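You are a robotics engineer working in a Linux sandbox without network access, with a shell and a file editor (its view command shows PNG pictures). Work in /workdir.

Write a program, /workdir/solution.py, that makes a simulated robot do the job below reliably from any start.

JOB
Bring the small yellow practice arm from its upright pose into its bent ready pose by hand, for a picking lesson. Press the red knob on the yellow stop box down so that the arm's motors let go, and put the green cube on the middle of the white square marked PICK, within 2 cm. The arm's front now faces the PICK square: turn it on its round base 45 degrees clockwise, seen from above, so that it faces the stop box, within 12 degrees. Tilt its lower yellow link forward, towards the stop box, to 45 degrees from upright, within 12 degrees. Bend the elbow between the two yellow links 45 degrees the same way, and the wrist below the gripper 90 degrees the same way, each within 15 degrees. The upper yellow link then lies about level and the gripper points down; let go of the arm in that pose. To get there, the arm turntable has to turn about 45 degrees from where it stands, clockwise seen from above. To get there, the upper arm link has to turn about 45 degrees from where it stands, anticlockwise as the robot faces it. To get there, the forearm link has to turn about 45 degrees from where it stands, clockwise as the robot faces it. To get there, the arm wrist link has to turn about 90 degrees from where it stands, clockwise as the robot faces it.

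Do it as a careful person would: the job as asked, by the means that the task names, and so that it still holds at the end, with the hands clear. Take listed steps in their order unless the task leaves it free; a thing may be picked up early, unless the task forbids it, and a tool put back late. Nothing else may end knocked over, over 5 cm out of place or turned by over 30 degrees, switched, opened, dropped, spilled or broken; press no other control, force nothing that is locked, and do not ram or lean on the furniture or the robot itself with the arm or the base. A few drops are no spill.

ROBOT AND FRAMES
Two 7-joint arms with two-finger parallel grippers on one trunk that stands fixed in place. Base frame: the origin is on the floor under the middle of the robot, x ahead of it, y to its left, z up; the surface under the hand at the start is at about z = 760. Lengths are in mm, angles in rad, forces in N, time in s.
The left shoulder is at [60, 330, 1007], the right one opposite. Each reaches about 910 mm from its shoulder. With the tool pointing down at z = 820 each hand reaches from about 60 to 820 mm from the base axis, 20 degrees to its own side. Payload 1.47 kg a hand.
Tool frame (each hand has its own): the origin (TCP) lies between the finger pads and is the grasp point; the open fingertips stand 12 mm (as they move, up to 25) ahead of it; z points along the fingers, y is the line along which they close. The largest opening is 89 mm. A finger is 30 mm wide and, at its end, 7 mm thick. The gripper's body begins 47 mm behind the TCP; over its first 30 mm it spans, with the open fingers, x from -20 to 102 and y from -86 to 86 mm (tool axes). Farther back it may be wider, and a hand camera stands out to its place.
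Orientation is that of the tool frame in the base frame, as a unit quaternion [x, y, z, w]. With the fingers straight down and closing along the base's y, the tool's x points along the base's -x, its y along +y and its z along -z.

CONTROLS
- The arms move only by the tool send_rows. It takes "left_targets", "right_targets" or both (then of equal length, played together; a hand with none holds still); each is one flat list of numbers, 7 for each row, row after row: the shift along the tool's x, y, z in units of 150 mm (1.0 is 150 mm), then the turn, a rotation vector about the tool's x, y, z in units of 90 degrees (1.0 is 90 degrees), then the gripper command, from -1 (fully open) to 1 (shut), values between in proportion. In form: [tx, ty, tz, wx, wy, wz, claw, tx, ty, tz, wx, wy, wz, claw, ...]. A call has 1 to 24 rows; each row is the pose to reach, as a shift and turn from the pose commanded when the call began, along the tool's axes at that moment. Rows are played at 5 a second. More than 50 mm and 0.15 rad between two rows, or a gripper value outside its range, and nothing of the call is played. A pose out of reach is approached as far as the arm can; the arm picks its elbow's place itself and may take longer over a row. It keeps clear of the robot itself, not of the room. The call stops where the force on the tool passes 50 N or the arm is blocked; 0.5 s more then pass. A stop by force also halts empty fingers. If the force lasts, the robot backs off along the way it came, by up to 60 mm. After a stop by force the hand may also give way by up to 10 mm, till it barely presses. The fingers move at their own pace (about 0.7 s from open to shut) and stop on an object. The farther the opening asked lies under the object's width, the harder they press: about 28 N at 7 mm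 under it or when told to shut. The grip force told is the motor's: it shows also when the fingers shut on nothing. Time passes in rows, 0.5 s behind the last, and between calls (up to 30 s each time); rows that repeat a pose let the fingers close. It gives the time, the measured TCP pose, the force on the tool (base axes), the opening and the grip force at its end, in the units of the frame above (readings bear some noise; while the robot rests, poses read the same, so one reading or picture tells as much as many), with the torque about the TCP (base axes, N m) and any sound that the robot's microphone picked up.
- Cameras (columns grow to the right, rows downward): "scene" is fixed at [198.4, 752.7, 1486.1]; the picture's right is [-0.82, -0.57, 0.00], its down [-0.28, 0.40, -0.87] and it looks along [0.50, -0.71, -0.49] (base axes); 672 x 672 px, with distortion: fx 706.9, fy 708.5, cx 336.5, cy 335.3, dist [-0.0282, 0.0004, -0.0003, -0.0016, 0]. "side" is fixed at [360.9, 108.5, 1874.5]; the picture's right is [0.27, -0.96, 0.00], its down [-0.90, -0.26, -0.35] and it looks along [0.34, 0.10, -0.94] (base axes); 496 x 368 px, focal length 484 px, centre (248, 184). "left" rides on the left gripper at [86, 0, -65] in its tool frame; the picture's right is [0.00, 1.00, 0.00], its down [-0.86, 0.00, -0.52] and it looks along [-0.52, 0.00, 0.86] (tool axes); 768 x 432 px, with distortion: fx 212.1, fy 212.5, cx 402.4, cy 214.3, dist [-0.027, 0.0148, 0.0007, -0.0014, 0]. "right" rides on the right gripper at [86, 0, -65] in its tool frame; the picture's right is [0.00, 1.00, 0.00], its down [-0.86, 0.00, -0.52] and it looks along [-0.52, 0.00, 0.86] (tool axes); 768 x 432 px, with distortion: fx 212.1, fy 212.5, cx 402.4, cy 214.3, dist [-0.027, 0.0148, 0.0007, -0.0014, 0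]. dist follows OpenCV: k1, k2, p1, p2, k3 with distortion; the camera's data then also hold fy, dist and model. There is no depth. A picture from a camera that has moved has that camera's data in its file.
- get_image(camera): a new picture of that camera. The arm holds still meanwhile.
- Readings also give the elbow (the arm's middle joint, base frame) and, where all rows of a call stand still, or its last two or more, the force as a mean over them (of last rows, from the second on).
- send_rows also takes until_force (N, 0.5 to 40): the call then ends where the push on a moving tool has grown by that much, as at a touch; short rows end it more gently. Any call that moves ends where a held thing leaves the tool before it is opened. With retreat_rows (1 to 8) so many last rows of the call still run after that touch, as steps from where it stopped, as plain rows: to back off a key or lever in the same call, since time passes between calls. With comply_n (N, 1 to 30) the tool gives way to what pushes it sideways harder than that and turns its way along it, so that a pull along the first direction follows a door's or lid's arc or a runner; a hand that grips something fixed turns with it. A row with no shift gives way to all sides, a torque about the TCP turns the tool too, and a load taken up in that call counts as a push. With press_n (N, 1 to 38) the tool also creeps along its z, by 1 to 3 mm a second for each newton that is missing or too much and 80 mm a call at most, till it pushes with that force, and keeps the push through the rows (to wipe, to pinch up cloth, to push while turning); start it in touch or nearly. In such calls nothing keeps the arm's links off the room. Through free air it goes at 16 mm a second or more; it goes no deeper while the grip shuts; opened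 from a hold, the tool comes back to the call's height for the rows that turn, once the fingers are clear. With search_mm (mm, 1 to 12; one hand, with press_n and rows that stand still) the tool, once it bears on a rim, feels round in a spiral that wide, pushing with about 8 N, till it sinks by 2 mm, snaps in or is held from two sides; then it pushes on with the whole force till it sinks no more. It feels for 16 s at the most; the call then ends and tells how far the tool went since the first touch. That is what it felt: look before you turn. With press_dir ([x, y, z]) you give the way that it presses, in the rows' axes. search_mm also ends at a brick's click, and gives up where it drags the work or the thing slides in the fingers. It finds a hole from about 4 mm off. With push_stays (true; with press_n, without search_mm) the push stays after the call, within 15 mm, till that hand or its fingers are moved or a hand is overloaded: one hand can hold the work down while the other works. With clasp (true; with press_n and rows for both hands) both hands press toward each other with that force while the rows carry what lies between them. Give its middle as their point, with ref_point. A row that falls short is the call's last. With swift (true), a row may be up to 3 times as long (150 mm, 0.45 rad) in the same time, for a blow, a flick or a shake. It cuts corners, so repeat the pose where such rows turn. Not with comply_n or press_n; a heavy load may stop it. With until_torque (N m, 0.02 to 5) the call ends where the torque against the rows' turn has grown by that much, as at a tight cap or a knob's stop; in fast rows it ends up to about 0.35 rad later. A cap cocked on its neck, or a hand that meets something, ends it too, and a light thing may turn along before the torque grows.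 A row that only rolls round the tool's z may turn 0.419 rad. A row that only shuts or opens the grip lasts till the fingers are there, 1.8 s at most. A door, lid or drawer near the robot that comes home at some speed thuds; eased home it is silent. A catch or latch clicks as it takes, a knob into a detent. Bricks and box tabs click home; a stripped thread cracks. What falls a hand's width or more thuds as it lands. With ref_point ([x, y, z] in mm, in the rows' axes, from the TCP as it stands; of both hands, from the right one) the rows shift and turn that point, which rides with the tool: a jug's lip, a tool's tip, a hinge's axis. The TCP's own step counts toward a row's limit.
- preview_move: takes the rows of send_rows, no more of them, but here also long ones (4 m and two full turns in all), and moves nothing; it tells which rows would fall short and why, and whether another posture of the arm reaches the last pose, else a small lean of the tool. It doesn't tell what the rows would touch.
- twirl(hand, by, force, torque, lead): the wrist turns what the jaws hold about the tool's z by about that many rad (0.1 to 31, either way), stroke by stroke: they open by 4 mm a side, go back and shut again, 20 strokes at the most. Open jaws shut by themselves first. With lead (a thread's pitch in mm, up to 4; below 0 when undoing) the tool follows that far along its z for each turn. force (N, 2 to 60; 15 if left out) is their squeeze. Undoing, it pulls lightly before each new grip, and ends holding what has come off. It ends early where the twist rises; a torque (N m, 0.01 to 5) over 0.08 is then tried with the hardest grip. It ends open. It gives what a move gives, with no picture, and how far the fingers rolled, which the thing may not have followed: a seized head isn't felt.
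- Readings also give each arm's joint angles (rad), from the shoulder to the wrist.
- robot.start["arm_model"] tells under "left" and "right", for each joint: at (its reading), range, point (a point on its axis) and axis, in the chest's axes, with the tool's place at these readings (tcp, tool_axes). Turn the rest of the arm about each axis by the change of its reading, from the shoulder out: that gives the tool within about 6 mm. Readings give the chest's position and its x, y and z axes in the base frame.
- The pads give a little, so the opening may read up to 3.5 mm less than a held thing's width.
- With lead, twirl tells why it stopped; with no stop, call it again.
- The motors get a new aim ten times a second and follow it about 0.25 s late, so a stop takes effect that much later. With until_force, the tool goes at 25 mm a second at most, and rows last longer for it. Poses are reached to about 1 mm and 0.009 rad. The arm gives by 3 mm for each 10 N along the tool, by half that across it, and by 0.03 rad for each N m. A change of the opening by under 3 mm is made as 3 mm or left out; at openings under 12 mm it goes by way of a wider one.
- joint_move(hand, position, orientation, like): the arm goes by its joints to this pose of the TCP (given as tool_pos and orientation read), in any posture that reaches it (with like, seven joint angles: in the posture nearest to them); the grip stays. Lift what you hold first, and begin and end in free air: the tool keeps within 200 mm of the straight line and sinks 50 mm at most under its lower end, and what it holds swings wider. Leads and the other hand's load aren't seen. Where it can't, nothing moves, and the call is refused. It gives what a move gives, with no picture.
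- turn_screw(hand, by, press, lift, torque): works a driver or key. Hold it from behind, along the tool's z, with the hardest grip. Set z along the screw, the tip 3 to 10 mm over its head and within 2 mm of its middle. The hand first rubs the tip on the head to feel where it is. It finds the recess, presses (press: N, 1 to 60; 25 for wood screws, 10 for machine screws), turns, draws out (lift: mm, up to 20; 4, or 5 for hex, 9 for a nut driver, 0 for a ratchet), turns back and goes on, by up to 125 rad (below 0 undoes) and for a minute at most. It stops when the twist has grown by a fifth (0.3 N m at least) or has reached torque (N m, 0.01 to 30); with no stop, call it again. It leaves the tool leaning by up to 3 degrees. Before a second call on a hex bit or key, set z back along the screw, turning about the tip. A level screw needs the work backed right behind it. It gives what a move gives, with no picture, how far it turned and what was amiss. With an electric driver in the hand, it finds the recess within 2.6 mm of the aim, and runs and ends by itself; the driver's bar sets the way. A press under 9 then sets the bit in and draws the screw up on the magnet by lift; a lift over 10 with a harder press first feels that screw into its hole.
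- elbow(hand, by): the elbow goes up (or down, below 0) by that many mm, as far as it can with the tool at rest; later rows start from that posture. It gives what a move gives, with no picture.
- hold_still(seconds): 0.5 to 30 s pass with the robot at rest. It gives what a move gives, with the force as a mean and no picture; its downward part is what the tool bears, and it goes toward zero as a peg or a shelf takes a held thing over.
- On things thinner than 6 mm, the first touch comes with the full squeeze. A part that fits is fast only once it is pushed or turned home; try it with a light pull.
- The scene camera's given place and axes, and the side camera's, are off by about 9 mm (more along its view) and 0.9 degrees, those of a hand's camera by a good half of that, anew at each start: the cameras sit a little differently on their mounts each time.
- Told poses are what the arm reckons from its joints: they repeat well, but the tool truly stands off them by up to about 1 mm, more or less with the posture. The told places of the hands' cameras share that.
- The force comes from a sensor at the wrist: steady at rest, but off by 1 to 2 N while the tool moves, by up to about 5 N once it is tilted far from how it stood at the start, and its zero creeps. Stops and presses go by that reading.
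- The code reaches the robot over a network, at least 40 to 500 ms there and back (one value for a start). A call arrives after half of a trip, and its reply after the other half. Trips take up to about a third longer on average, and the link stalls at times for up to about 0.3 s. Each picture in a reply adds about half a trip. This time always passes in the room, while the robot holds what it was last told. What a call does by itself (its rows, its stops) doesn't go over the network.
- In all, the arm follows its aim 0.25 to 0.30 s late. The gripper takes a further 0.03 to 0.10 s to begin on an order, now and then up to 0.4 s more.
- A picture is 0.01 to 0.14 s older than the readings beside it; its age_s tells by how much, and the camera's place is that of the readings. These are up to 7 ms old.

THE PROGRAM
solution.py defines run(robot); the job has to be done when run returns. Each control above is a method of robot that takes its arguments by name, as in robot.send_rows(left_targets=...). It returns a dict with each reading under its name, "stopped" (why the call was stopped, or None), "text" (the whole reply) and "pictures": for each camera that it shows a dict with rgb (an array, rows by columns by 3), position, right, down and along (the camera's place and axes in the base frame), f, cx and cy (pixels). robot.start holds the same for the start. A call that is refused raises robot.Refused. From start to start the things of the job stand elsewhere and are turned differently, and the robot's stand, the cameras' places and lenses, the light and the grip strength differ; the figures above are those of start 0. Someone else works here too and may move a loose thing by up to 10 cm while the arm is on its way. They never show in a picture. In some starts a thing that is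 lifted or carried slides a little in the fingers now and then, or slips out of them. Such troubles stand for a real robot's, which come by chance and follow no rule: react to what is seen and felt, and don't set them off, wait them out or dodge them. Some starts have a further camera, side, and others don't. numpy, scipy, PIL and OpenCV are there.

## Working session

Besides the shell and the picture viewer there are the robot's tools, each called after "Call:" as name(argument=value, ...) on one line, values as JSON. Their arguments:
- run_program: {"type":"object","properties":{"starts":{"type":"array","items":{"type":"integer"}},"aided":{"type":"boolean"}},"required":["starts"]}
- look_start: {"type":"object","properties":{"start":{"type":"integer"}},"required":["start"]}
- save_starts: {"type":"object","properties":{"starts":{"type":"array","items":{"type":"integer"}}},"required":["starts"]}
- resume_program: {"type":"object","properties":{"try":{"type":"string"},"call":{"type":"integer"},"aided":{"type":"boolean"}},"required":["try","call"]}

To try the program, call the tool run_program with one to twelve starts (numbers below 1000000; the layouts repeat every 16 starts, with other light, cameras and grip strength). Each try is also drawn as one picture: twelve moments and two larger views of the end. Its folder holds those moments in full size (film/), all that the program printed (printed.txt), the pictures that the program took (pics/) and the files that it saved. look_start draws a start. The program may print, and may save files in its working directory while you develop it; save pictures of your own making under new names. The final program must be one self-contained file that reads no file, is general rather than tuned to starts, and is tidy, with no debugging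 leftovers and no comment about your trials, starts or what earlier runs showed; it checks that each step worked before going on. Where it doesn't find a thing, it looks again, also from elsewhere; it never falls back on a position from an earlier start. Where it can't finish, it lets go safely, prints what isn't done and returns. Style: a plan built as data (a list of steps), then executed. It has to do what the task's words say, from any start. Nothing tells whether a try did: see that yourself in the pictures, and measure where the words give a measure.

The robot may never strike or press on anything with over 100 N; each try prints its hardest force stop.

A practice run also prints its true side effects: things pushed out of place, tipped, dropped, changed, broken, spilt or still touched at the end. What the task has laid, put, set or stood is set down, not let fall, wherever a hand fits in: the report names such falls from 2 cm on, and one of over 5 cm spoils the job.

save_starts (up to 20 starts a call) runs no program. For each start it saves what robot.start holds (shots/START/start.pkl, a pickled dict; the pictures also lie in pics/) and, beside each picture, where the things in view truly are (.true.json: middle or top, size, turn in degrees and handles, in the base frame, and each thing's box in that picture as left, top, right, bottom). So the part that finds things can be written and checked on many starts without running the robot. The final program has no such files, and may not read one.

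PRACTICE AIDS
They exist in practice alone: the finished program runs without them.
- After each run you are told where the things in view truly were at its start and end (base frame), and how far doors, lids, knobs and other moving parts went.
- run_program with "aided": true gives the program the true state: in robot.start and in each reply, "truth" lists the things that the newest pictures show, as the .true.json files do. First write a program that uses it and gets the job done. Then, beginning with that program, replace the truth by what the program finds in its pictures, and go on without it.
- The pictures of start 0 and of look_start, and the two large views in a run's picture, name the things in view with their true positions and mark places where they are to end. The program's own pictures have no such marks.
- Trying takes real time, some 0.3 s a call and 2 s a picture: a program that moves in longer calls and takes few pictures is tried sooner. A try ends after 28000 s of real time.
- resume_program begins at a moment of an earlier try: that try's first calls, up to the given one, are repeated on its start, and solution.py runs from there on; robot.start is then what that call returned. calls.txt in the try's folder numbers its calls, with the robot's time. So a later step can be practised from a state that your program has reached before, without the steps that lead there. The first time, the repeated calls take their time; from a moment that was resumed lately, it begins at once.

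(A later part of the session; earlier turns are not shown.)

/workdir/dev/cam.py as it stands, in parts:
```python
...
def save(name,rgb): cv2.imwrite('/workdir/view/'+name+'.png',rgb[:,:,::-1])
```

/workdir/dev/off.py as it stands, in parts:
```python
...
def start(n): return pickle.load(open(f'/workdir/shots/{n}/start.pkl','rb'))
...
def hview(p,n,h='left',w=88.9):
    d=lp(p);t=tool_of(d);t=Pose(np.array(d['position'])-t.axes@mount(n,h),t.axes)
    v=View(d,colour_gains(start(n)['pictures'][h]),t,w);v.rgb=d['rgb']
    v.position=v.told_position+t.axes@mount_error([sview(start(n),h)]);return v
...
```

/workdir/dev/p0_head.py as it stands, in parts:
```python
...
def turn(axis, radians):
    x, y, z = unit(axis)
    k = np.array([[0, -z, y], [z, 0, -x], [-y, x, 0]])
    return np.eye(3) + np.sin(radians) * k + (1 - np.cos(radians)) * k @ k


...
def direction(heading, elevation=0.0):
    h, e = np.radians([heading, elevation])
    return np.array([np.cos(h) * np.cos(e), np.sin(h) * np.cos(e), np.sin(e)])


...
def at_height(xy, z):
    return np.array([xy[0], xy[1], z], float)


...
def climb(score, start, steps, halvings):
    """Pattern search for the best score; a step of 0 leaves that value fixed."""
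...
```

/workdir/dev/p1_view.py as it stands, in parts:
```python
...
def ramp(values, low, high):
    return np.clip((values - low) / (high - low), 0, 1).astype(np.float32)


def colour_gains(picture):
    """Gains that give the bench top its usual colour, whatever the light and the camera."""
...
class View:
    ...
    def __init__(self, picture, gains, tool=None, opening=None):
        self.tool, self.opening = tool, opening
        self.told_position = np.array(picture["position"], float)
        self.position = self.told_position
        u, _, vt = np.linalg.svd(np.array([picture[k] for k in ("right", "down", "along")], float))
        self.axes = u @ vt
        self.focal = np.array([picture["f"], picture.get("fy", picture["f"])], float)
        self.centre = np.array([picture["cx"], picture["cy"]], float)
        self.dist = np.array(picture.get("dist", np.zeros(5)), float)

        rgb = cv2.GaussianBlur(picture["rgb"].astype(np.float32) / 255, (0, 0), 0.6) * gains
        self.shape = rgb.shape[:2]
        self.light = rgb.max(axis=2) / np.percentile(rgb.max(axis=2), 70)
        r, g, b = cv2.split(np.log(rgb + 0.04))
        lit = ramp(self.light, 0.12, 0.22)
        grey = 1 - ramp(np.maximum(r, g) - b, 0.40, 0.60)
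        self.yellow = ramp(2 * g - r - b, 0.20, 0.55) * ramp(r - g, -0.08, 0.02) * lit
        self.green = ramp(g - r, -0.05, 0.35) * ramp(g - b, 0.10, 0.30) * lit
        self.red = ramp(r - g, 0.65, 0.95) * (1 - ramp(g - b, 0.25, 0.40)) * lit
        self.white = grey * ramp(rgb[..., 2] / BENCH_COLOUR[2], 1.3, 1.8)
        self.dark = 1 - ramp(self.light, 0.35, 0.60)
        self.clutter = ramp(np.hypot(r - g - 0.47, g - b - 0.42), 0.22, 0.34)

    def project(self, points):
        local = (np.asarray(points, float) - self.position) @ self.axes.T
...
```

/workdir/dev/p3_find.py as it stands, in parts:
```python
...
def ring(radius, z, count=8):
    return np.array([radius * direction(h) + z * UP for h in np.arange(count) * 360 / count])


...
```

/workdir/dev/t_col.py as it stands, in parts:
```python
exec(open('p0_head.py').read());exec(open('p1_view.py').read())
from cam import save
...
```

View /workdir/view/a.png

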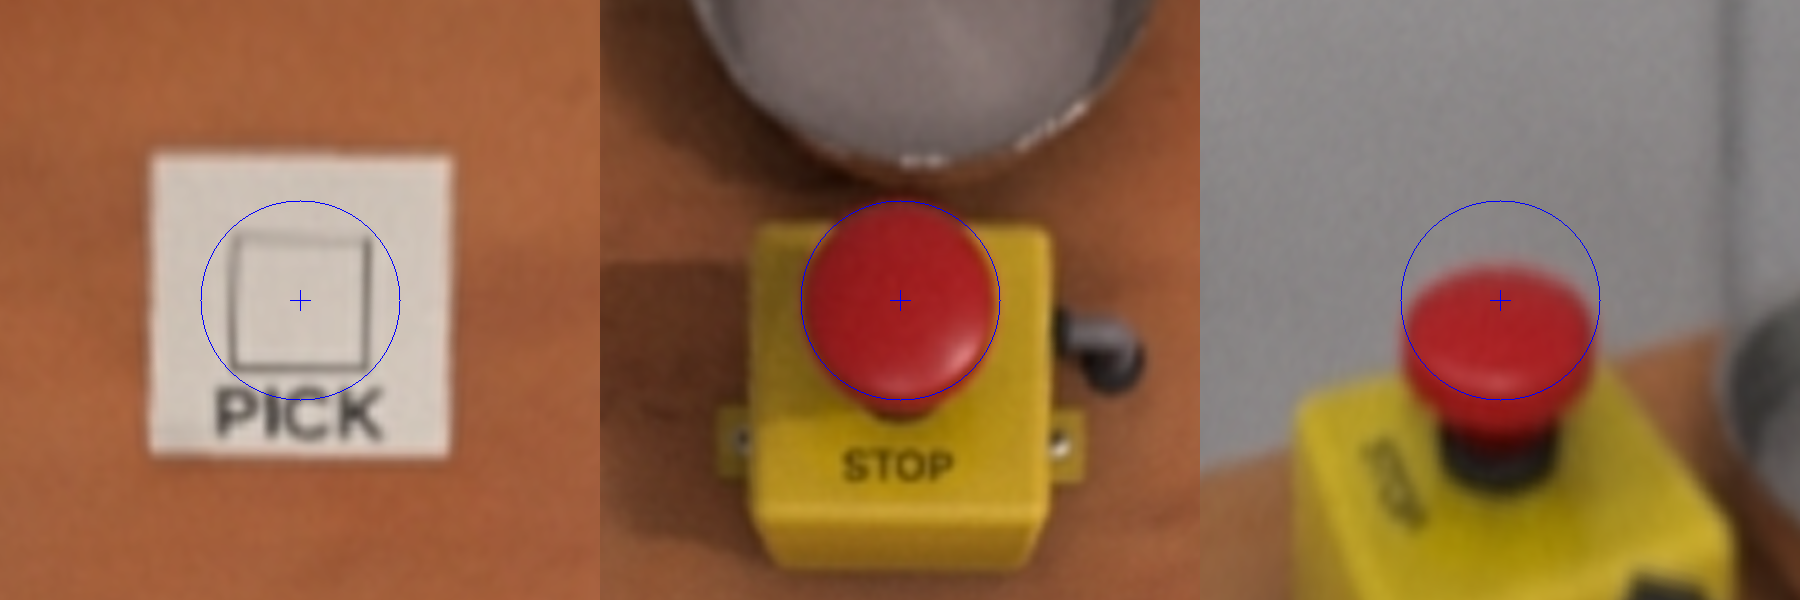

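```bash
cd /workdir/dev; python3 - <<'E'
s=open('p1_view.py').read()
s+='''
    def agreement(self, solids):
        """Paint convex solids (corners, colour or None) in turn; count pixels that fit less those that don't."""
        outlines = [(cv2.convexHull(np.int32((self.project(corners) + 0.5) * 16 - 4)), colour)
                    for corners, colour in solids]
        every = np.vstack([outline[:, 0] for outline, _ in outlines]) // 8
        size = 2 * np.array(self.shape[::-1])
        (left, top), (right, bottom) = np.clip([every.min(axis=0), every.max(axis=0) + 2], 0, size)
        if left == right or top == bottom:
            return 0.0
        colours = [None] + sorted({colour for _, colour in outlines if colour})
        canvas = np.zeros((bottom - top, right - left), np.uint8)
        for outline, colour in outlines:
            cv2.fillConvexPoly(canvas, outline - np.int32([8 * left, 8 * top]), colours.index(colour), shift=3)
        total = 0.0
        for label, colour in enumerate(colours[1:], 1):
            if colour not in self.enlarged:
                self.enlarged[colour] = cv2.resize(2 * getattr(self, colour) - 1, None, fx=2, fy=2)
            total += self.enlarged[colour][top:bottom, left:right][canvas == label].sum()
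        return total / 4
'''
s=s.replace("""0.22, 0.34)
""","""0.22, 0.34)
        self.enlarged = {}
""")
open('p1_view.py','w').write(s)
E
cat > p4_fit.py <<'E'
# ---------------------------------------------------------------- shapes, fitted to close pictures

X, Y, FACING, TILT, ELBOW, WRIST = range(6)
LINK_LENGTHS = (150.0, 130.0, 40.0)


def square(x, y, yaw, side, heights):
    return box((-side / 2, side / 2), (-side / 2, side / 2), heights) @ turn(UP, np.radians(yaw)).T + (x, y, 0)


def cube_shape(cube, view):
    return [(square(*cube, CUBE, (TABLE, TABLE + CUBE)), "green")]


def sticker_shape(sticker, view):
    return [(square(*sticker, 60.0, (TABLE,)), "white")]


def knob_shape(knob, view):
    cap = np.vstack([ring(radius, KNOB_TOP - depth, 16) for radius, depth in ((18, 12), (19, 5), (12, 1))])
    return [(cap + at_height(knob, 0), "red")]


def skeleton(arm):
    """The practice arm's pivots and link directions from the shoulder out, and its hinges' axis."""
    links = [direction(arm[FACING], 90 - bend) for bend in np.cumsum(arm[TILT:])]
    pivots = at_height(arm, SHOULDER) + np.cumsum([0 * UP] + [n * link for n, link in zip(LINK_LENGTHS, links)], axis=0)
    return pivots, links, direction(arm[FACING] - 90)


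def arm_shape(arm, view):
    """The practice arm as slabs across its hinges' axis, the farthest from the camera first."""
    (shoulder, elbow, wrist, bar), links, hinge = skeleton(arm)
    plane = np.array([direction(arm[FACING]), UP])
    disc = ring(1, 0, 16)[:, :2] @ plane
    cheek = shoulder + np.array([(33, -50), (-33, -50), (20, 18), (-20, 18)]) @ plane
    block = bar + box((-11, 11), (-12, 12), (0,))[:, :2] @ np.array([links[2], np.cross(hinge, links[2])])
    slabs = [(shoulder + 22 * disc, -24, 24, "dark"), (elbow + 17 * disc, -18, 18, "dark"),
             (wrist + 13 * disc, -13, 13, None), (block, -33, 33, "dark")]
    for side in (1, -1):
        slabs += [(cheek, side * 32, side * 37, "yellow"),
                  (np.vstack([shoulder + 22 * disc, elbow + 19 * disc]), side * 25, side * 29, "yellow"),
                  (np.vstack([elbow + 17 * disc, wrist + 15 * disc]), side * 19.5, side * 23.5, "yellow"),
                  (shoulder + 13 * disc, side * 37, side * 41, None),
                  (elbow + 17 * disc, side * 29, side * 35, None),
                  (wrist + 14 * disc, side * 23.5, side * 29, None)]
    eye = (view.position - shoulder) @ hinge
    slabs.sort(key=lambda slab: -abs(eye - np.clip(eye, *sorted(slab[1:3]))))
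    return [(np.vstack([outline + near * hinge, outline + far * hinge]), colour)
            for outline, near, far, colour in slabs]


def fit(views, shape, guesses, steps):
    """The values near the best of the guesses with which the shape agrees best with the views."""
    def score(values):
        return sum(view.agreement(shape(values, view)) for view in views)
    return climb(score, max(guesses, key=score), steps, 3)
E
cat > t_a.py <<'E'
from off import *
def draw(v,solids):
    im=cv2.resize(v.rgb,None,fx=2,fy=2)
    for c,col in solids:
        h=cv2.convexHull(np.int32((v.project(c)+.5)*16-4));cv2.polylines(im,[h],True,{'yellow':(255,0,0),'dark':(0,255,255),None:(0,255,0)}.get(col,(0,0,255)),1,shift=3)
    return im
cases=[('003_start4/pics/007',4,(900,-20,180,0,0,0)),('003_start4/pics/030',4,(900,-20,136.6,0,0,0)),('003_start4/pics/033',4,(900,-20,136.6,0,0,0)),
('004_start4/pics/073',4,(900,-20,134.7,51.9,.2,.2)),('004_start4/pics/096',4,(900,-20,134.7,52.5,43.7,.5)),('004_start4/pics/120',4,(900,-20,134.8,52.5,43.6,89.5)),
('002_start0/pics/022',0,(900,130,180,0,0,0)),('002_start0/pics/025',0,(900,130,180,0,0,0)),('002_start0/pics/028',0,(900,130,180,0,0,0))]
ims=[];rng=np.random.default_rng(0)
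for p,n,t in cases:
    v=hview('runs/'+p+'_left',n);t=np.array(t,float);ims.append(draw(v,arm_shape(t,v))[:,400:1200])
    for steps in ((3,3,3,0,0,0),(0,0,3,3,3,6)):
      for k in range(2):
        t0=time.time();g=t+rng.normal(size=6)*steps
        x,sc=fit([v],arm_shape,[g],steps);print(p,x-t,round(sc),round(v.agreement(arm_shape(t,v))),round(time.time()-t0,1))
save('a',np.vstack([np.hstack(ims[i:i+2]) for i in (0,2)]));save('b',np.vstack([np.hstack(ims[i:i+2]) for i in (4,7)]))
E
python3 t_a.py
```

```text
003_start4/pics/007 [0.75 2.23 5.3  0.   0.   0.  ] 284 -10 0.2
003_start4/pics/007 [ 0.91 -0.16 -7.36  0.    0.    0.  ] 297 -10 0.2
003_start4/pics/007 [ 0.    0.   -7.86  0.05 -2.76 -1.9 ] 351 -10 0.3
003_start4/pics/007 [ 0.    0.   -7.14 -0.4  -1.25  2.11] 347 -10 0.3
003_start4/pics/030 [ 0.46 -0.47 -2.61  0.    0.    0.  ] -1653 -1730 0.2
003_start4/pics/030 [-0.03 -0.63 -6.1   0.    0.    0.  ] -1660 -1730 0.2
003_start4/pics/030 [ 0.    0.   -2.15 -0.02 -9.03  9.08] -1554 -1730 0.3
003_start4/pics/030 [ 0.    0.   -2.96 -0.19 -6.5  11.76] -1558 -1730 0.3
003_start4/pics/033 [ 6.53 -6.55 -2.68  0.    0.    0.  ] 488 100 0.2
003_start4/pics/033 [ 7.38 -3.31  7.29  0.    0.    0.  ] 593 100 0.2
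003_start4/pics/033 [ 0.    0.    6.72 -2.99 -0.14  6.7 ] 572 100 0.3
003_start4/pics/033 [ 0.    0.    6.78 -2.49 -0.22  2.6 ] 574 100 0.4
004_start4/pics/073 [18.76 22.15  5.47  0.    0.    0.  ] 2909 2398 0.3
004_start4/pics/073 [18.15 21.01  5.07  0.    0.    0.  ] 2911 2398 0.2
004_start4/pics/073 [ 0.    0.   -2.38 -0.62  0.74  0.38] 2589 2398 0.3
004_start4/pics/073 [ 0.    0.   -2.05 -0.71  1.5  -2.06] 2590 2398 0.4
004_start4/pics/096 [ 4.23  4.24 -1.02  0.    0.    0.  ] 4986 4756 0.2
004_start4/pics/096 [ 7.01  7.28 -0.38  0.    0.    0.  ] 4981 4756 0.2
004_start4/pics/096 [ 0.    0.   -1.37  0.33 -0.98  1.96] 4880 4756 0.3
004_start4/pics/096 [ 0.    0.   -2.11 -0.07 -0.09  1.74] 4874 4756 0.4
004_start4/pics/120 [3.49 4.78 0.23 0.   0.   0.  ] 4627 3650 0.1
004_start4/pics/120 [3.98 5.28 0.54 0.   0.   0.  ] 4631 3650 0.2
004_start4/pics/120 [ 0.    0.   -3.42  0.5   0.83  0.15] 4337 3650 0.2
004_start4/pics/120 [ 0.    0.   -3.11  0.9  -0.39  2.3 ] 4340 3650 0.3
002_start0/pics/022 [-2.42 -1.08  4.05  0.    0.    0.  ] 777 465 0.2
002_start0/pics/022 [-1.62 -2.75 -4.8   0.    0.    0.  ] 791 465 0.1
002_start0/pics/022 [ 0.    0.    4.69  1.81 -9.34 -1.79] 714 465 0.3
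002_start0/pics/022 [  0.     0.     4.32   2.1  -10.62  -8.92] 715 465 0.3
002_start0/pics/025 [ 3.07 -1.75 -0.92  0.    0.    0.  ] 1311 736 0.1
002_start0/pics/025 [ 2.21 -1.96 -1.42  0.    0.    0.  ] 1302 736 0.1
002_start0/pics/025 [ 0.    0.    4.09  0.15 -7.69 24.87] 1526 736 0.3
002_start0/pics/025 [ 0.    0.    4.43  0.45 -7.71 25.15] 1520 736 0.4
002_start0/pics/028 [ 26.51 -33.15 -38.35   0.     0.     0.  ] -252 -5329 0.4
002_start0/pics/028 [ 28.21 -34.62 -37.62   0.     0.     0.  ] -246 -5329 0.5
002_start0/pics/028 [ 0.    0.   -7.38  4.   -5.54 -4.48] -4551 -5329 0.3
002_start0/pics/028 [ 0.    0.   -3.86  2.49 -3.96 -1.11] -4676 -5329 0.3
```

View /workdir/view/a.png

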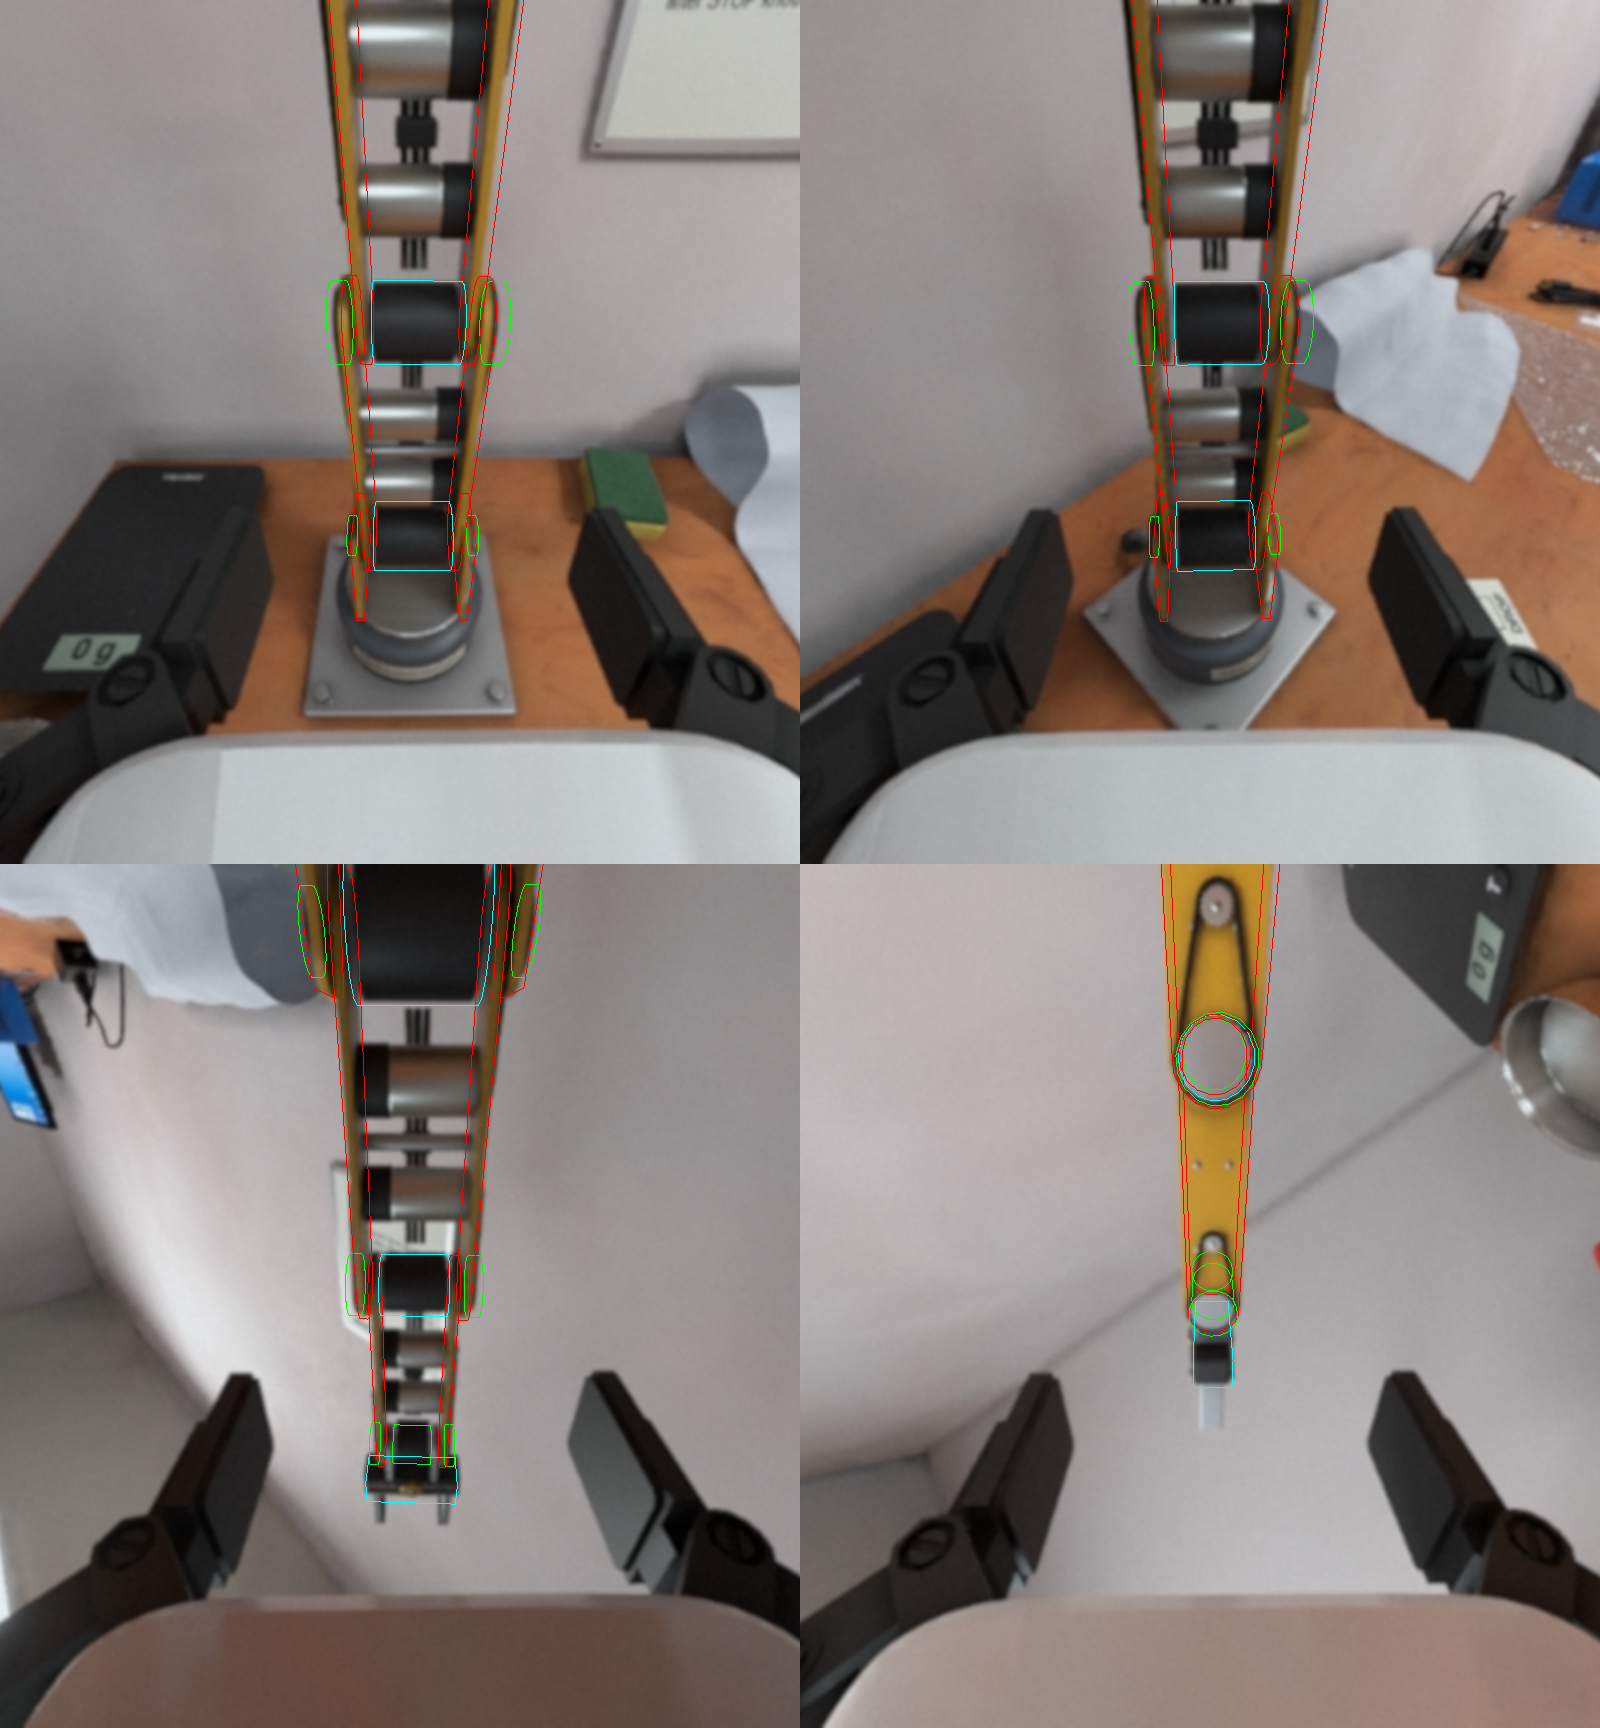

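View /workdir/view/b.png

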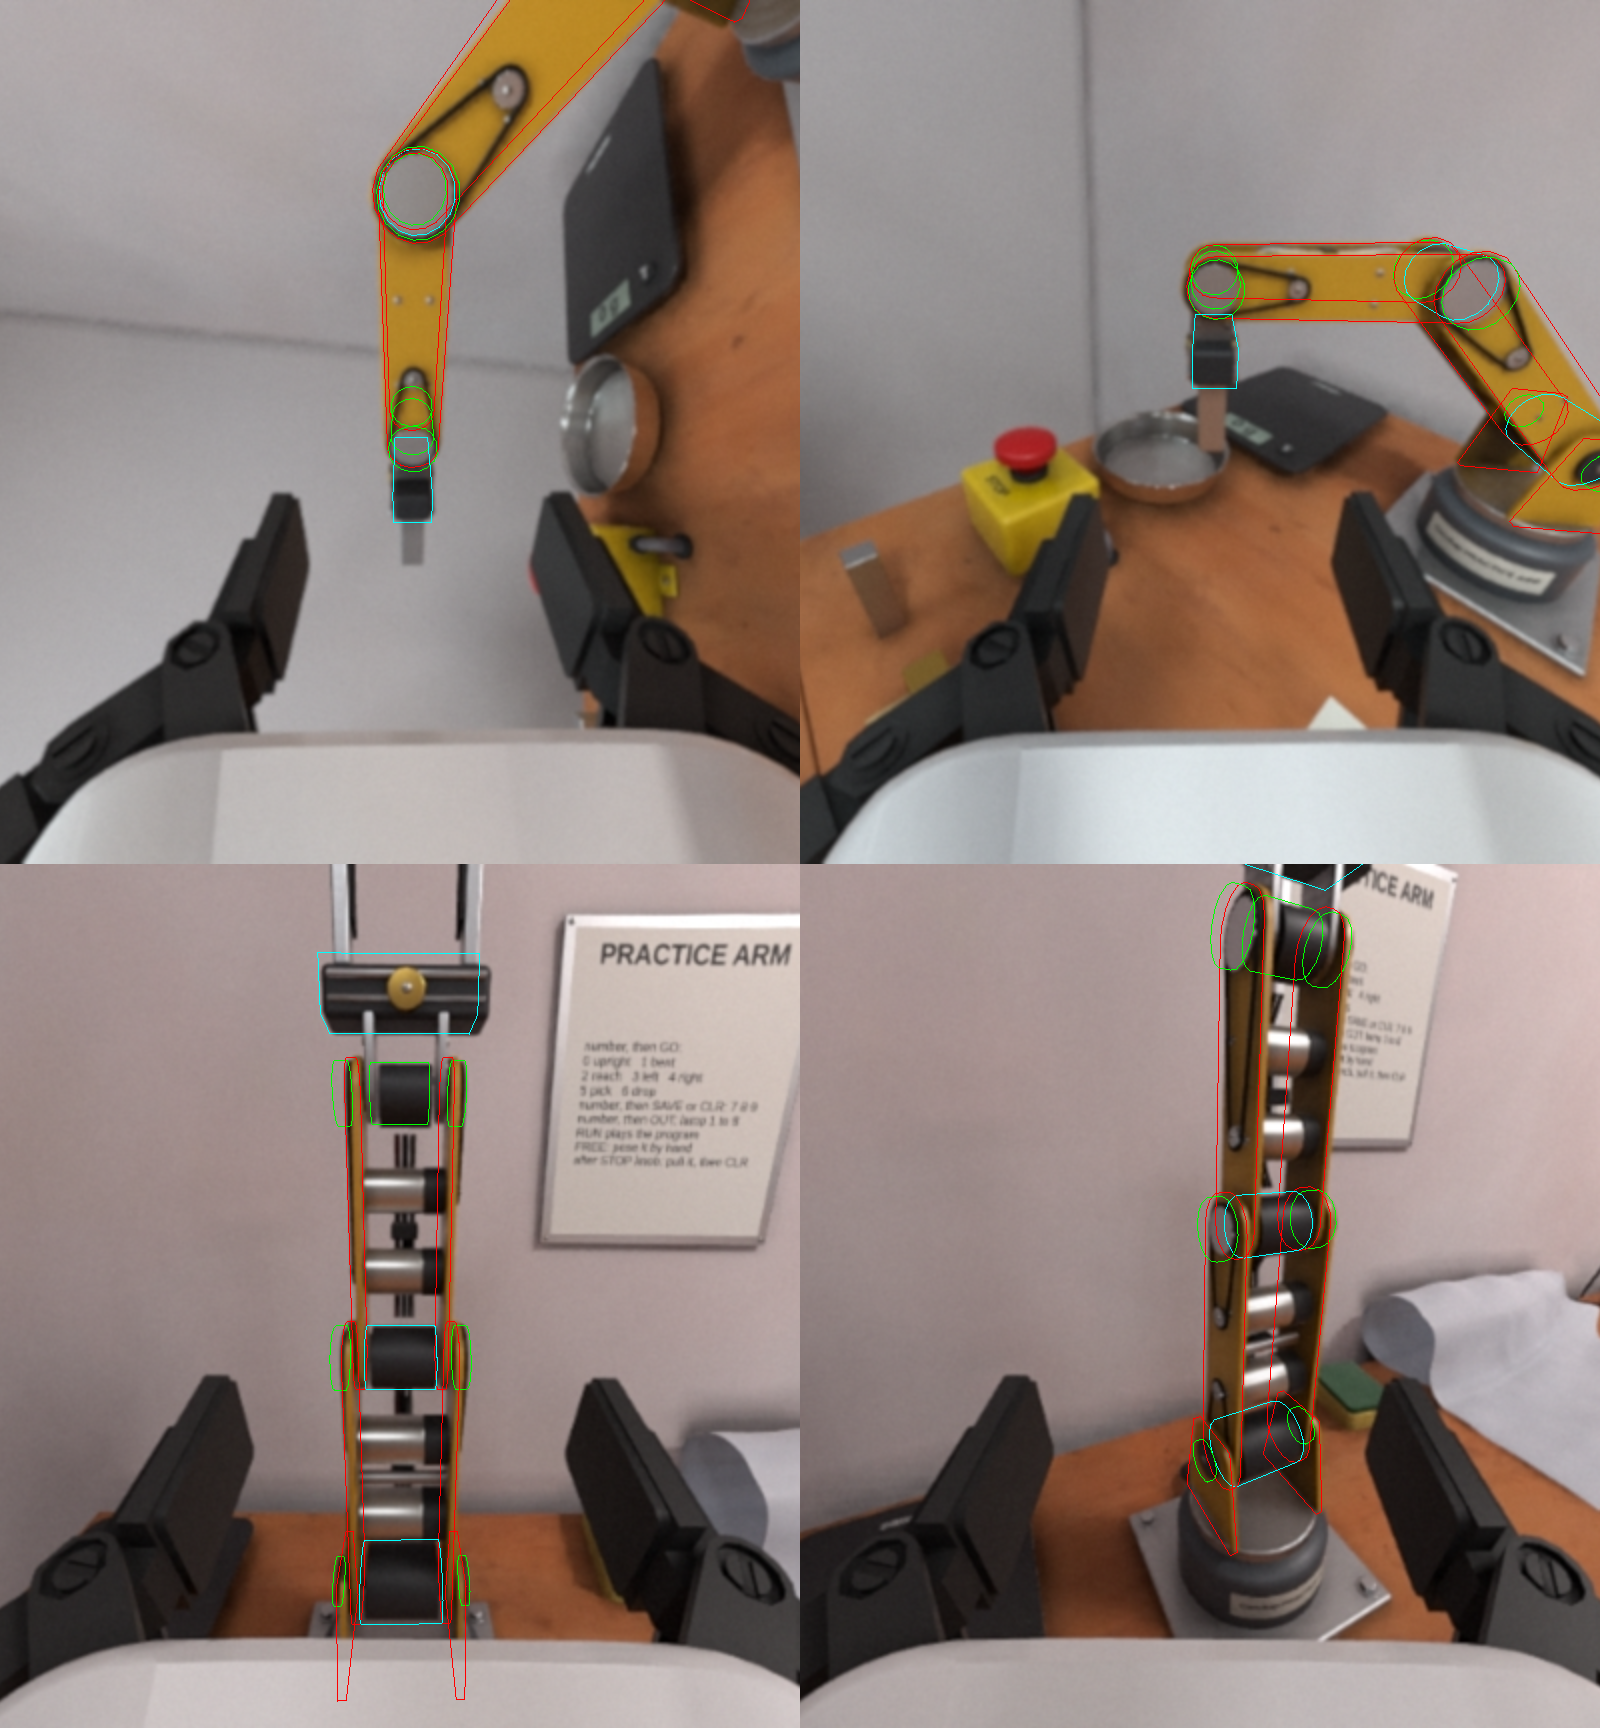

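```bash
cd /workdir/dev; cat > t_y.py <<'E'
from off import *
cases=[('003_start4/pics/007',4),('003_start4/pics/030',4),('003_start4/pics/033',4),('002_start0/pics/025',0),('002_start0/pics/028',0)]
cols=[]
for p,n in cases:
    v=hview('runs/'+p+'_left',n)
    rgb=cv2.GaussianBlur(v.rgb.astype(np.float32)/255,(0,0),0.6)*colour_gains(start(n)['pictures']['left'])
    r,g,b=cv2.split(np.log(rgb+0.04))
    g3=lambda a:np.clip(a[...,None]*[255,255,255],0,255)
    cols.append(np.vstack([a[:360,330:490] for a in (v.rgb,g3(v.yellow),g3((2*g-r-b+0.2)),g3(g-b))]).astype(np.uint8))
im=np.hstack(cols);im=np.hstack([im[:720],im[720:]])
save('a',im)
v=hview('runs/002_start0/pics/028_left',0)
rgb=v.rgb.astype(np.float32)/255*colour_gains(start(0)['pictures']['left'])
for nm,(x,y) in dict(outer=(420,150),outer2=(419,240),inner=(460,110),inner2=(452,250),cheek=(410,315),table=(345,290),tshadow=(372,310),wall=(300,100)).items():
    c=rgb[y-1:y+2,x-1:x+2].mean((0,1));r,g,b=np.log(c+.04);print(nm,c,round(r-g,2),round(g-b,2),v.light[y,x])
E
python3 t_y.py
```

```text
outer [0.37 0.25 0.11] 0.35 0.63 0.56733596
outer2 [0.42 0.27 0.09] 0.38 0.86 0.6307775
inner [0.18 0.12 0.06] 0.33 0.5 0.27619544
inner2 [0.14 0.1  0.06] 0.27 0.36 0.21722932
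cheek [0.33 0.2  0.07] 0.41 0.81 0.50529885
table [0.44 0.33 0.28] 0.26 0.16 0.6606795
tshadow [0.53 0.28 0.17] 0.56 0.44 0.80552375
wall [0.65 0.56 0.54] 0.13 0.04 0.9886673
```

View /workdir/view/a.png

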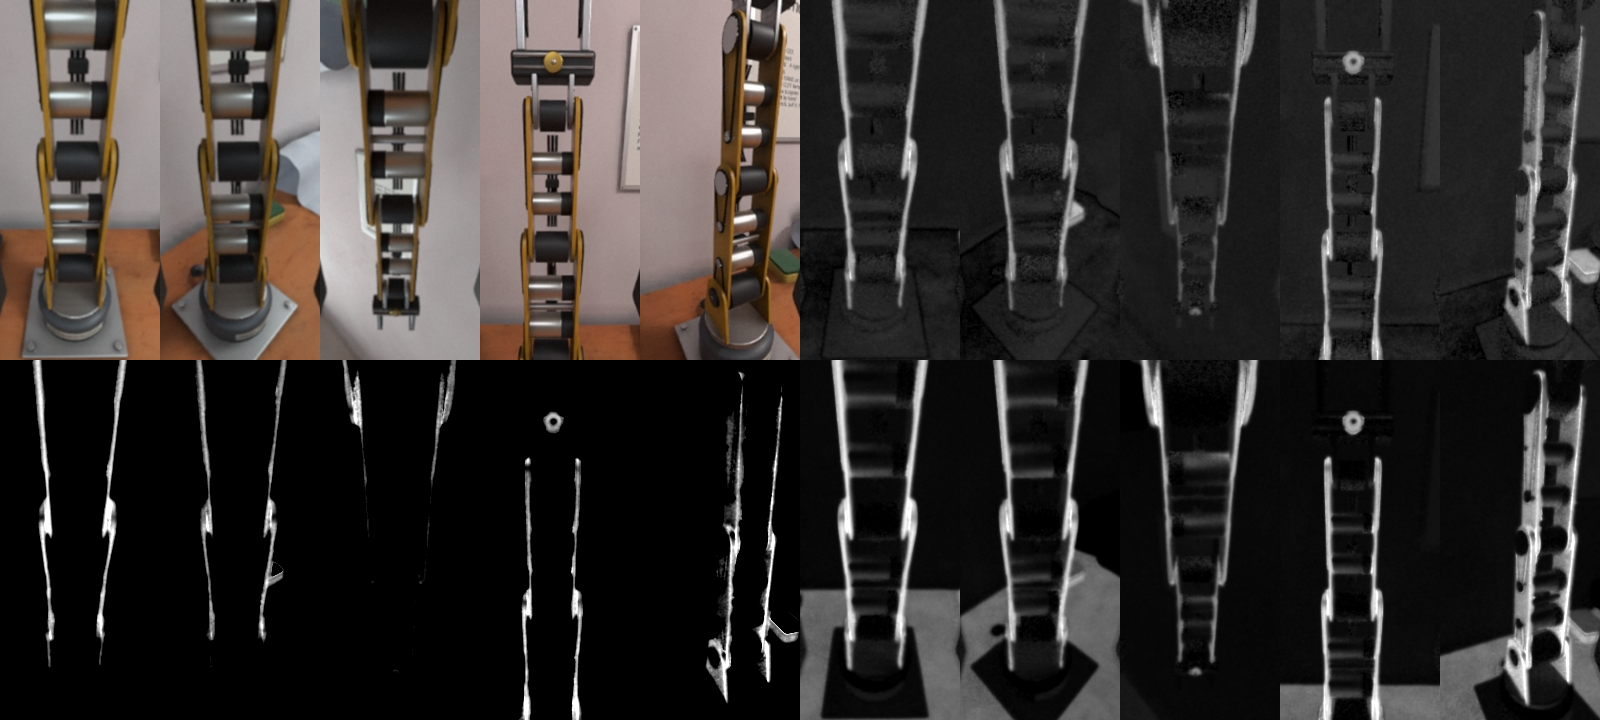

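```bash
cd /workdir/dev; python3 - <<'E'
s=open('p1_view.py').read()
s=s.replace("""        self.yellow = ramp(2 * g - r - b, 0.20, 0.55) * ramp(r - g, -0.08, 0.02) * lit
""","""        tint = 2 * g - r - b
        self.yellow = ramp(tint - np.median(tint), 0.10, 0.42) * ramp(r - g, -0.08, 0.02) * lit
""")
open('p1_view.py','w').write(s)
E
cat > t_dim.py <<'E'
from off import *
D0=dict(lr0=22,lr1=19,ur0=17,ur1=15,lo=29,lt=4,uo=23.5,ut=4,co=37,ct=5,cb=33,ctp=20,h0=22,h0w=24,h1=17,h1w=18,h2=13,h2w=13,bl=11,bn=12,bw=33,p1=17,p1w=3,p2=14,p2w=3)
def shape(arm,view,D):
    (shoulder, elbow, wrist, bar), links, hinge = skeleton(arm)
    plane = np.array([direction(arm[FACING]), UP])
    disc = ring(1, 0, 16)[:, :2] @ plane
    cheek = shoulder + np.array([(D['cb'], -50), (-D['cb'], -50), (D['ctp'], 18), (-D['ctp'], 18)]) @ plane
    block = bar + box((-D['bl'], D['bl']), (-D['bn'], D['bn']), (0,))[:, :2] @ np.array([links[2], np.cross(hinge, links[2])])
    slabs = [(shoulder + D['h0'] * disc, -D['h0w'], D['h0w'], "dark"), (elbow + D['h1'] * disc, -D['h1w'], D['h1w'], "dark"),
             (wrist + D['h2'] * disc, -D['h2w'], D['h2w'], None), (block, -D['bw'], D['bw'], "dark")]
    for side in (1, -1):
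        for o,out,th in ((cheek,D['co'],D['ct']),(np.vstack([shoulder + D['lr0'] * disc, elbow + D['lr1'] * disc]),D['lo'],D['lt']),(np.vstack([elbow + D['ur0'] * disc, wrist + D['ur1'] * disc]),D['uo'],D['ut'])):
            slabs+=[(o,side*(out-th),side*out,'yellow'),(o,side*(out-th-.1),side*(out-th-.1),None)]
        slabs += [(shoulder + 13 * disc, side * D['co'], side * (D['co']+3), None),
                  (elbow + D['p1'] * disc, side * D['lo'], side * (D['lo']+D['p1w']), None),
                  (wrist + D['p2'] * disc, side * D['uo'], side * (D['uo']+D['p2w']), None)]
    eye = (view.position - shoulder) @ hinge
    slabs.sort(key=lambda slab: -abs(eye - np.clip(eye, *sorted(slab[1:3]))))
    return [(np.vstack([outline + near * hinge, outline + far * hinge]), colour) for outline, near, far, colour in slabs]
cases=[('003_start4/pics/007',4,(900,-20,180,0,0,0)),('003_start4/pics/030',4,(900,-20,136.6,0,0,0)),('003_start4/pics/033',4,(900,-20,136.6,0,0,0)),
('004_start4/pics/073',4,(900,-20,134.7,51.9,.2,.2)),('004_start4/pics/096',4,(900,-20,134.7,52.5,43.7,.5)),('004_start4/pics/120',4,(900,-20,134.8,52.5,43.6,89.5)),
('002_start0/pics/022',0,(900,130,180,0,0,0)),('002_start0/pics/025',0,(900,130,180,0,0,0)),('002_start0/pics/028',0,(900,130,180,0,0,0))]
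V=[(hview('runs/'+p+'_left',n),np.array(t,float),p) for p,n,t in cases]
def mk(D): return lambda a,v:shape(a,v,D)
def report(D):
    rng=np.random.default_rng(0)
    for v,t,p in V:
        for steps in ([(3,3,0,0,0,0),(3,3,3,0,0,0)] if t[3]==0 else [(0,0,3,3,3,6)]):
            g=t+rng.normal(size=6)*steps
            x,sc=fit([v],mk(D),[g],steps);print(p,x-t,round(sc),round(v.agreement(shape(t,v,D))))
report(D0)
D=dict(D0)
for it in range(3):
    for k in ('lr0','lr1','ur0','ur1','lo','lt','uo','ut','co','ct','cb','ctp','h0','h0w','h1','h1w','bl','bn','bw'):
        D[k]=max((D[k]+d for d in (-1.5,-1,-.5,0,.5,1,1.5)),key=lambda val:sum(v.agreement(shape(t,v,{**D,k:val})) for v,t,p in V))
print(D);report(D)
E
python3 t_dim.py
```

```text
003_start4/pics/007 [3.75 1.48 0.   0.   0.   0.  ] 5674 4344
003_start4/pics/007 [ 3.54 -0.16 -6.99  0.    0.    0.  ] 5608 4344
003_start4/pics/030 [ 4.27 -1.78  0.    0.    0.    0.  ] 4711 3334
003_start4/pics/030 [ 3.48 -2.12 -3.01  0.    0.    0.  ] 4705 3334
003_start4/pics/033 [ 4.59 -3.84  0.    0.    0.    0.  ] 6058 5653
003_start4/pics/033 [ 3.72 -4.38 -3.1   0.    0.    0.  ] 6061 5653
004_start4/pics/073 [ 0.    0.   -1.02 -0.39  0.35  0.83] 5197 4998
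004_start4/pics/096 [ 0.    0.   -0.71  0.18 -0.88  3.51] 7303 7254
004_start4/pics/120 [ 0.    0.   -2.3   0.5  -0.01  0.19] 7308 6625
002_start0/pics/022 [ 0.26 -1.81  0.    0.    0.    0.  ] 3271 2444
002_start0/pics/022 [-0.56 -0.51  4.84  0.    0.    0.  ] 3252 2444
002_start0/pics/025 [ 2.88 -1.66  0.    0.    0.    0.  ] 4970 3702
002_start0/pics/025 [ 3.76 -1.85 -0.53  0.    0.    0.  ] 5008 3702
002_start0/pics/028 [ 3.52 -4.49  0.    0.    0.    0.  ] 3538 2861
002_start0/pics/028 [ 3.29 -4.48 -0.51  0.    0.    0.  ] 3555 2861
{'lr0': 21.5, 'lr1': 17.5, 'ur0': 16.5, 'ur1': 15.0, 'lo': 28.5, 'lt': 4.5, 'uo': 23.0, 'ut': 4.5, 'co': 35.0, 'ct': 5.0, 'cb': 30.5, 'ctp': 17.0, 'h0': 21.5, 'h0w': 26.0, 'h1': 16, 'h1w': 18, 'h2': 13, 'h2w': 13, 'bl': 8.0, 'bn': 10.0, 'bw': 32.5, 'p1': 17, 'p1w': 3, 'p2': 14, 'p2w': 3}
003_start4/pics/007 [-0.37  1.48  0.    0.    0.    0.  ] 6240 4808
003_start4/pics/007 [-0.21  0.22 -5.49  0.    0.    0.  ] 6184 4808
003_start4/pics/030 [0.9  1.59 0.   0.   0.   0.  ] 5204 3701
003_start4/pics/030 [ 0.48  0.88 -3.39  0.    0.    0.  ] 5233 3701
003_start4/pics/033 [ 1.96 -1.22  0.    0.    0.    0.  ] 6586 6510
003_start4/pics/033 [ 0.72 -0.63 -1.23  0.    0.    0.  ] 6598 6510
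004_start4/pics/073 [ 0.    0.   -0.27 -0.39  0.35  1.58] 5459 5247
004_start4/pics/096 [ 0.    0.    0.04  0.18 -0.88  2.76] 7546 7482
004_start4/pics/120 [ 0.    0.   -1.93  0.5  -0.39  0.19] 7469 7029
002_start0/pics/022 [-3.12 -1.81  0.    0.    0.    0.  ] 3566 2630
002_start0/pics/022 [-3.56 -0.51  4.47  0.    0.    0.  ] 3503 2630
002_start0/pics/025 [ 0.63 -1.66  0.    0.    0.    0.  ] 5294 4265
002_start0/pics/025 [ 1.14 -1.85 -0.91  0.    0.    0.  ] 5308 4265
002_start0/pics/028 [ 0.15 -2.24  0.    0.    0.    0.  ] 3816 3156
002_start0/pics/028 [ 1.42 -4.11 -3.13  0.    0.    0.  ] 3922 3156
```

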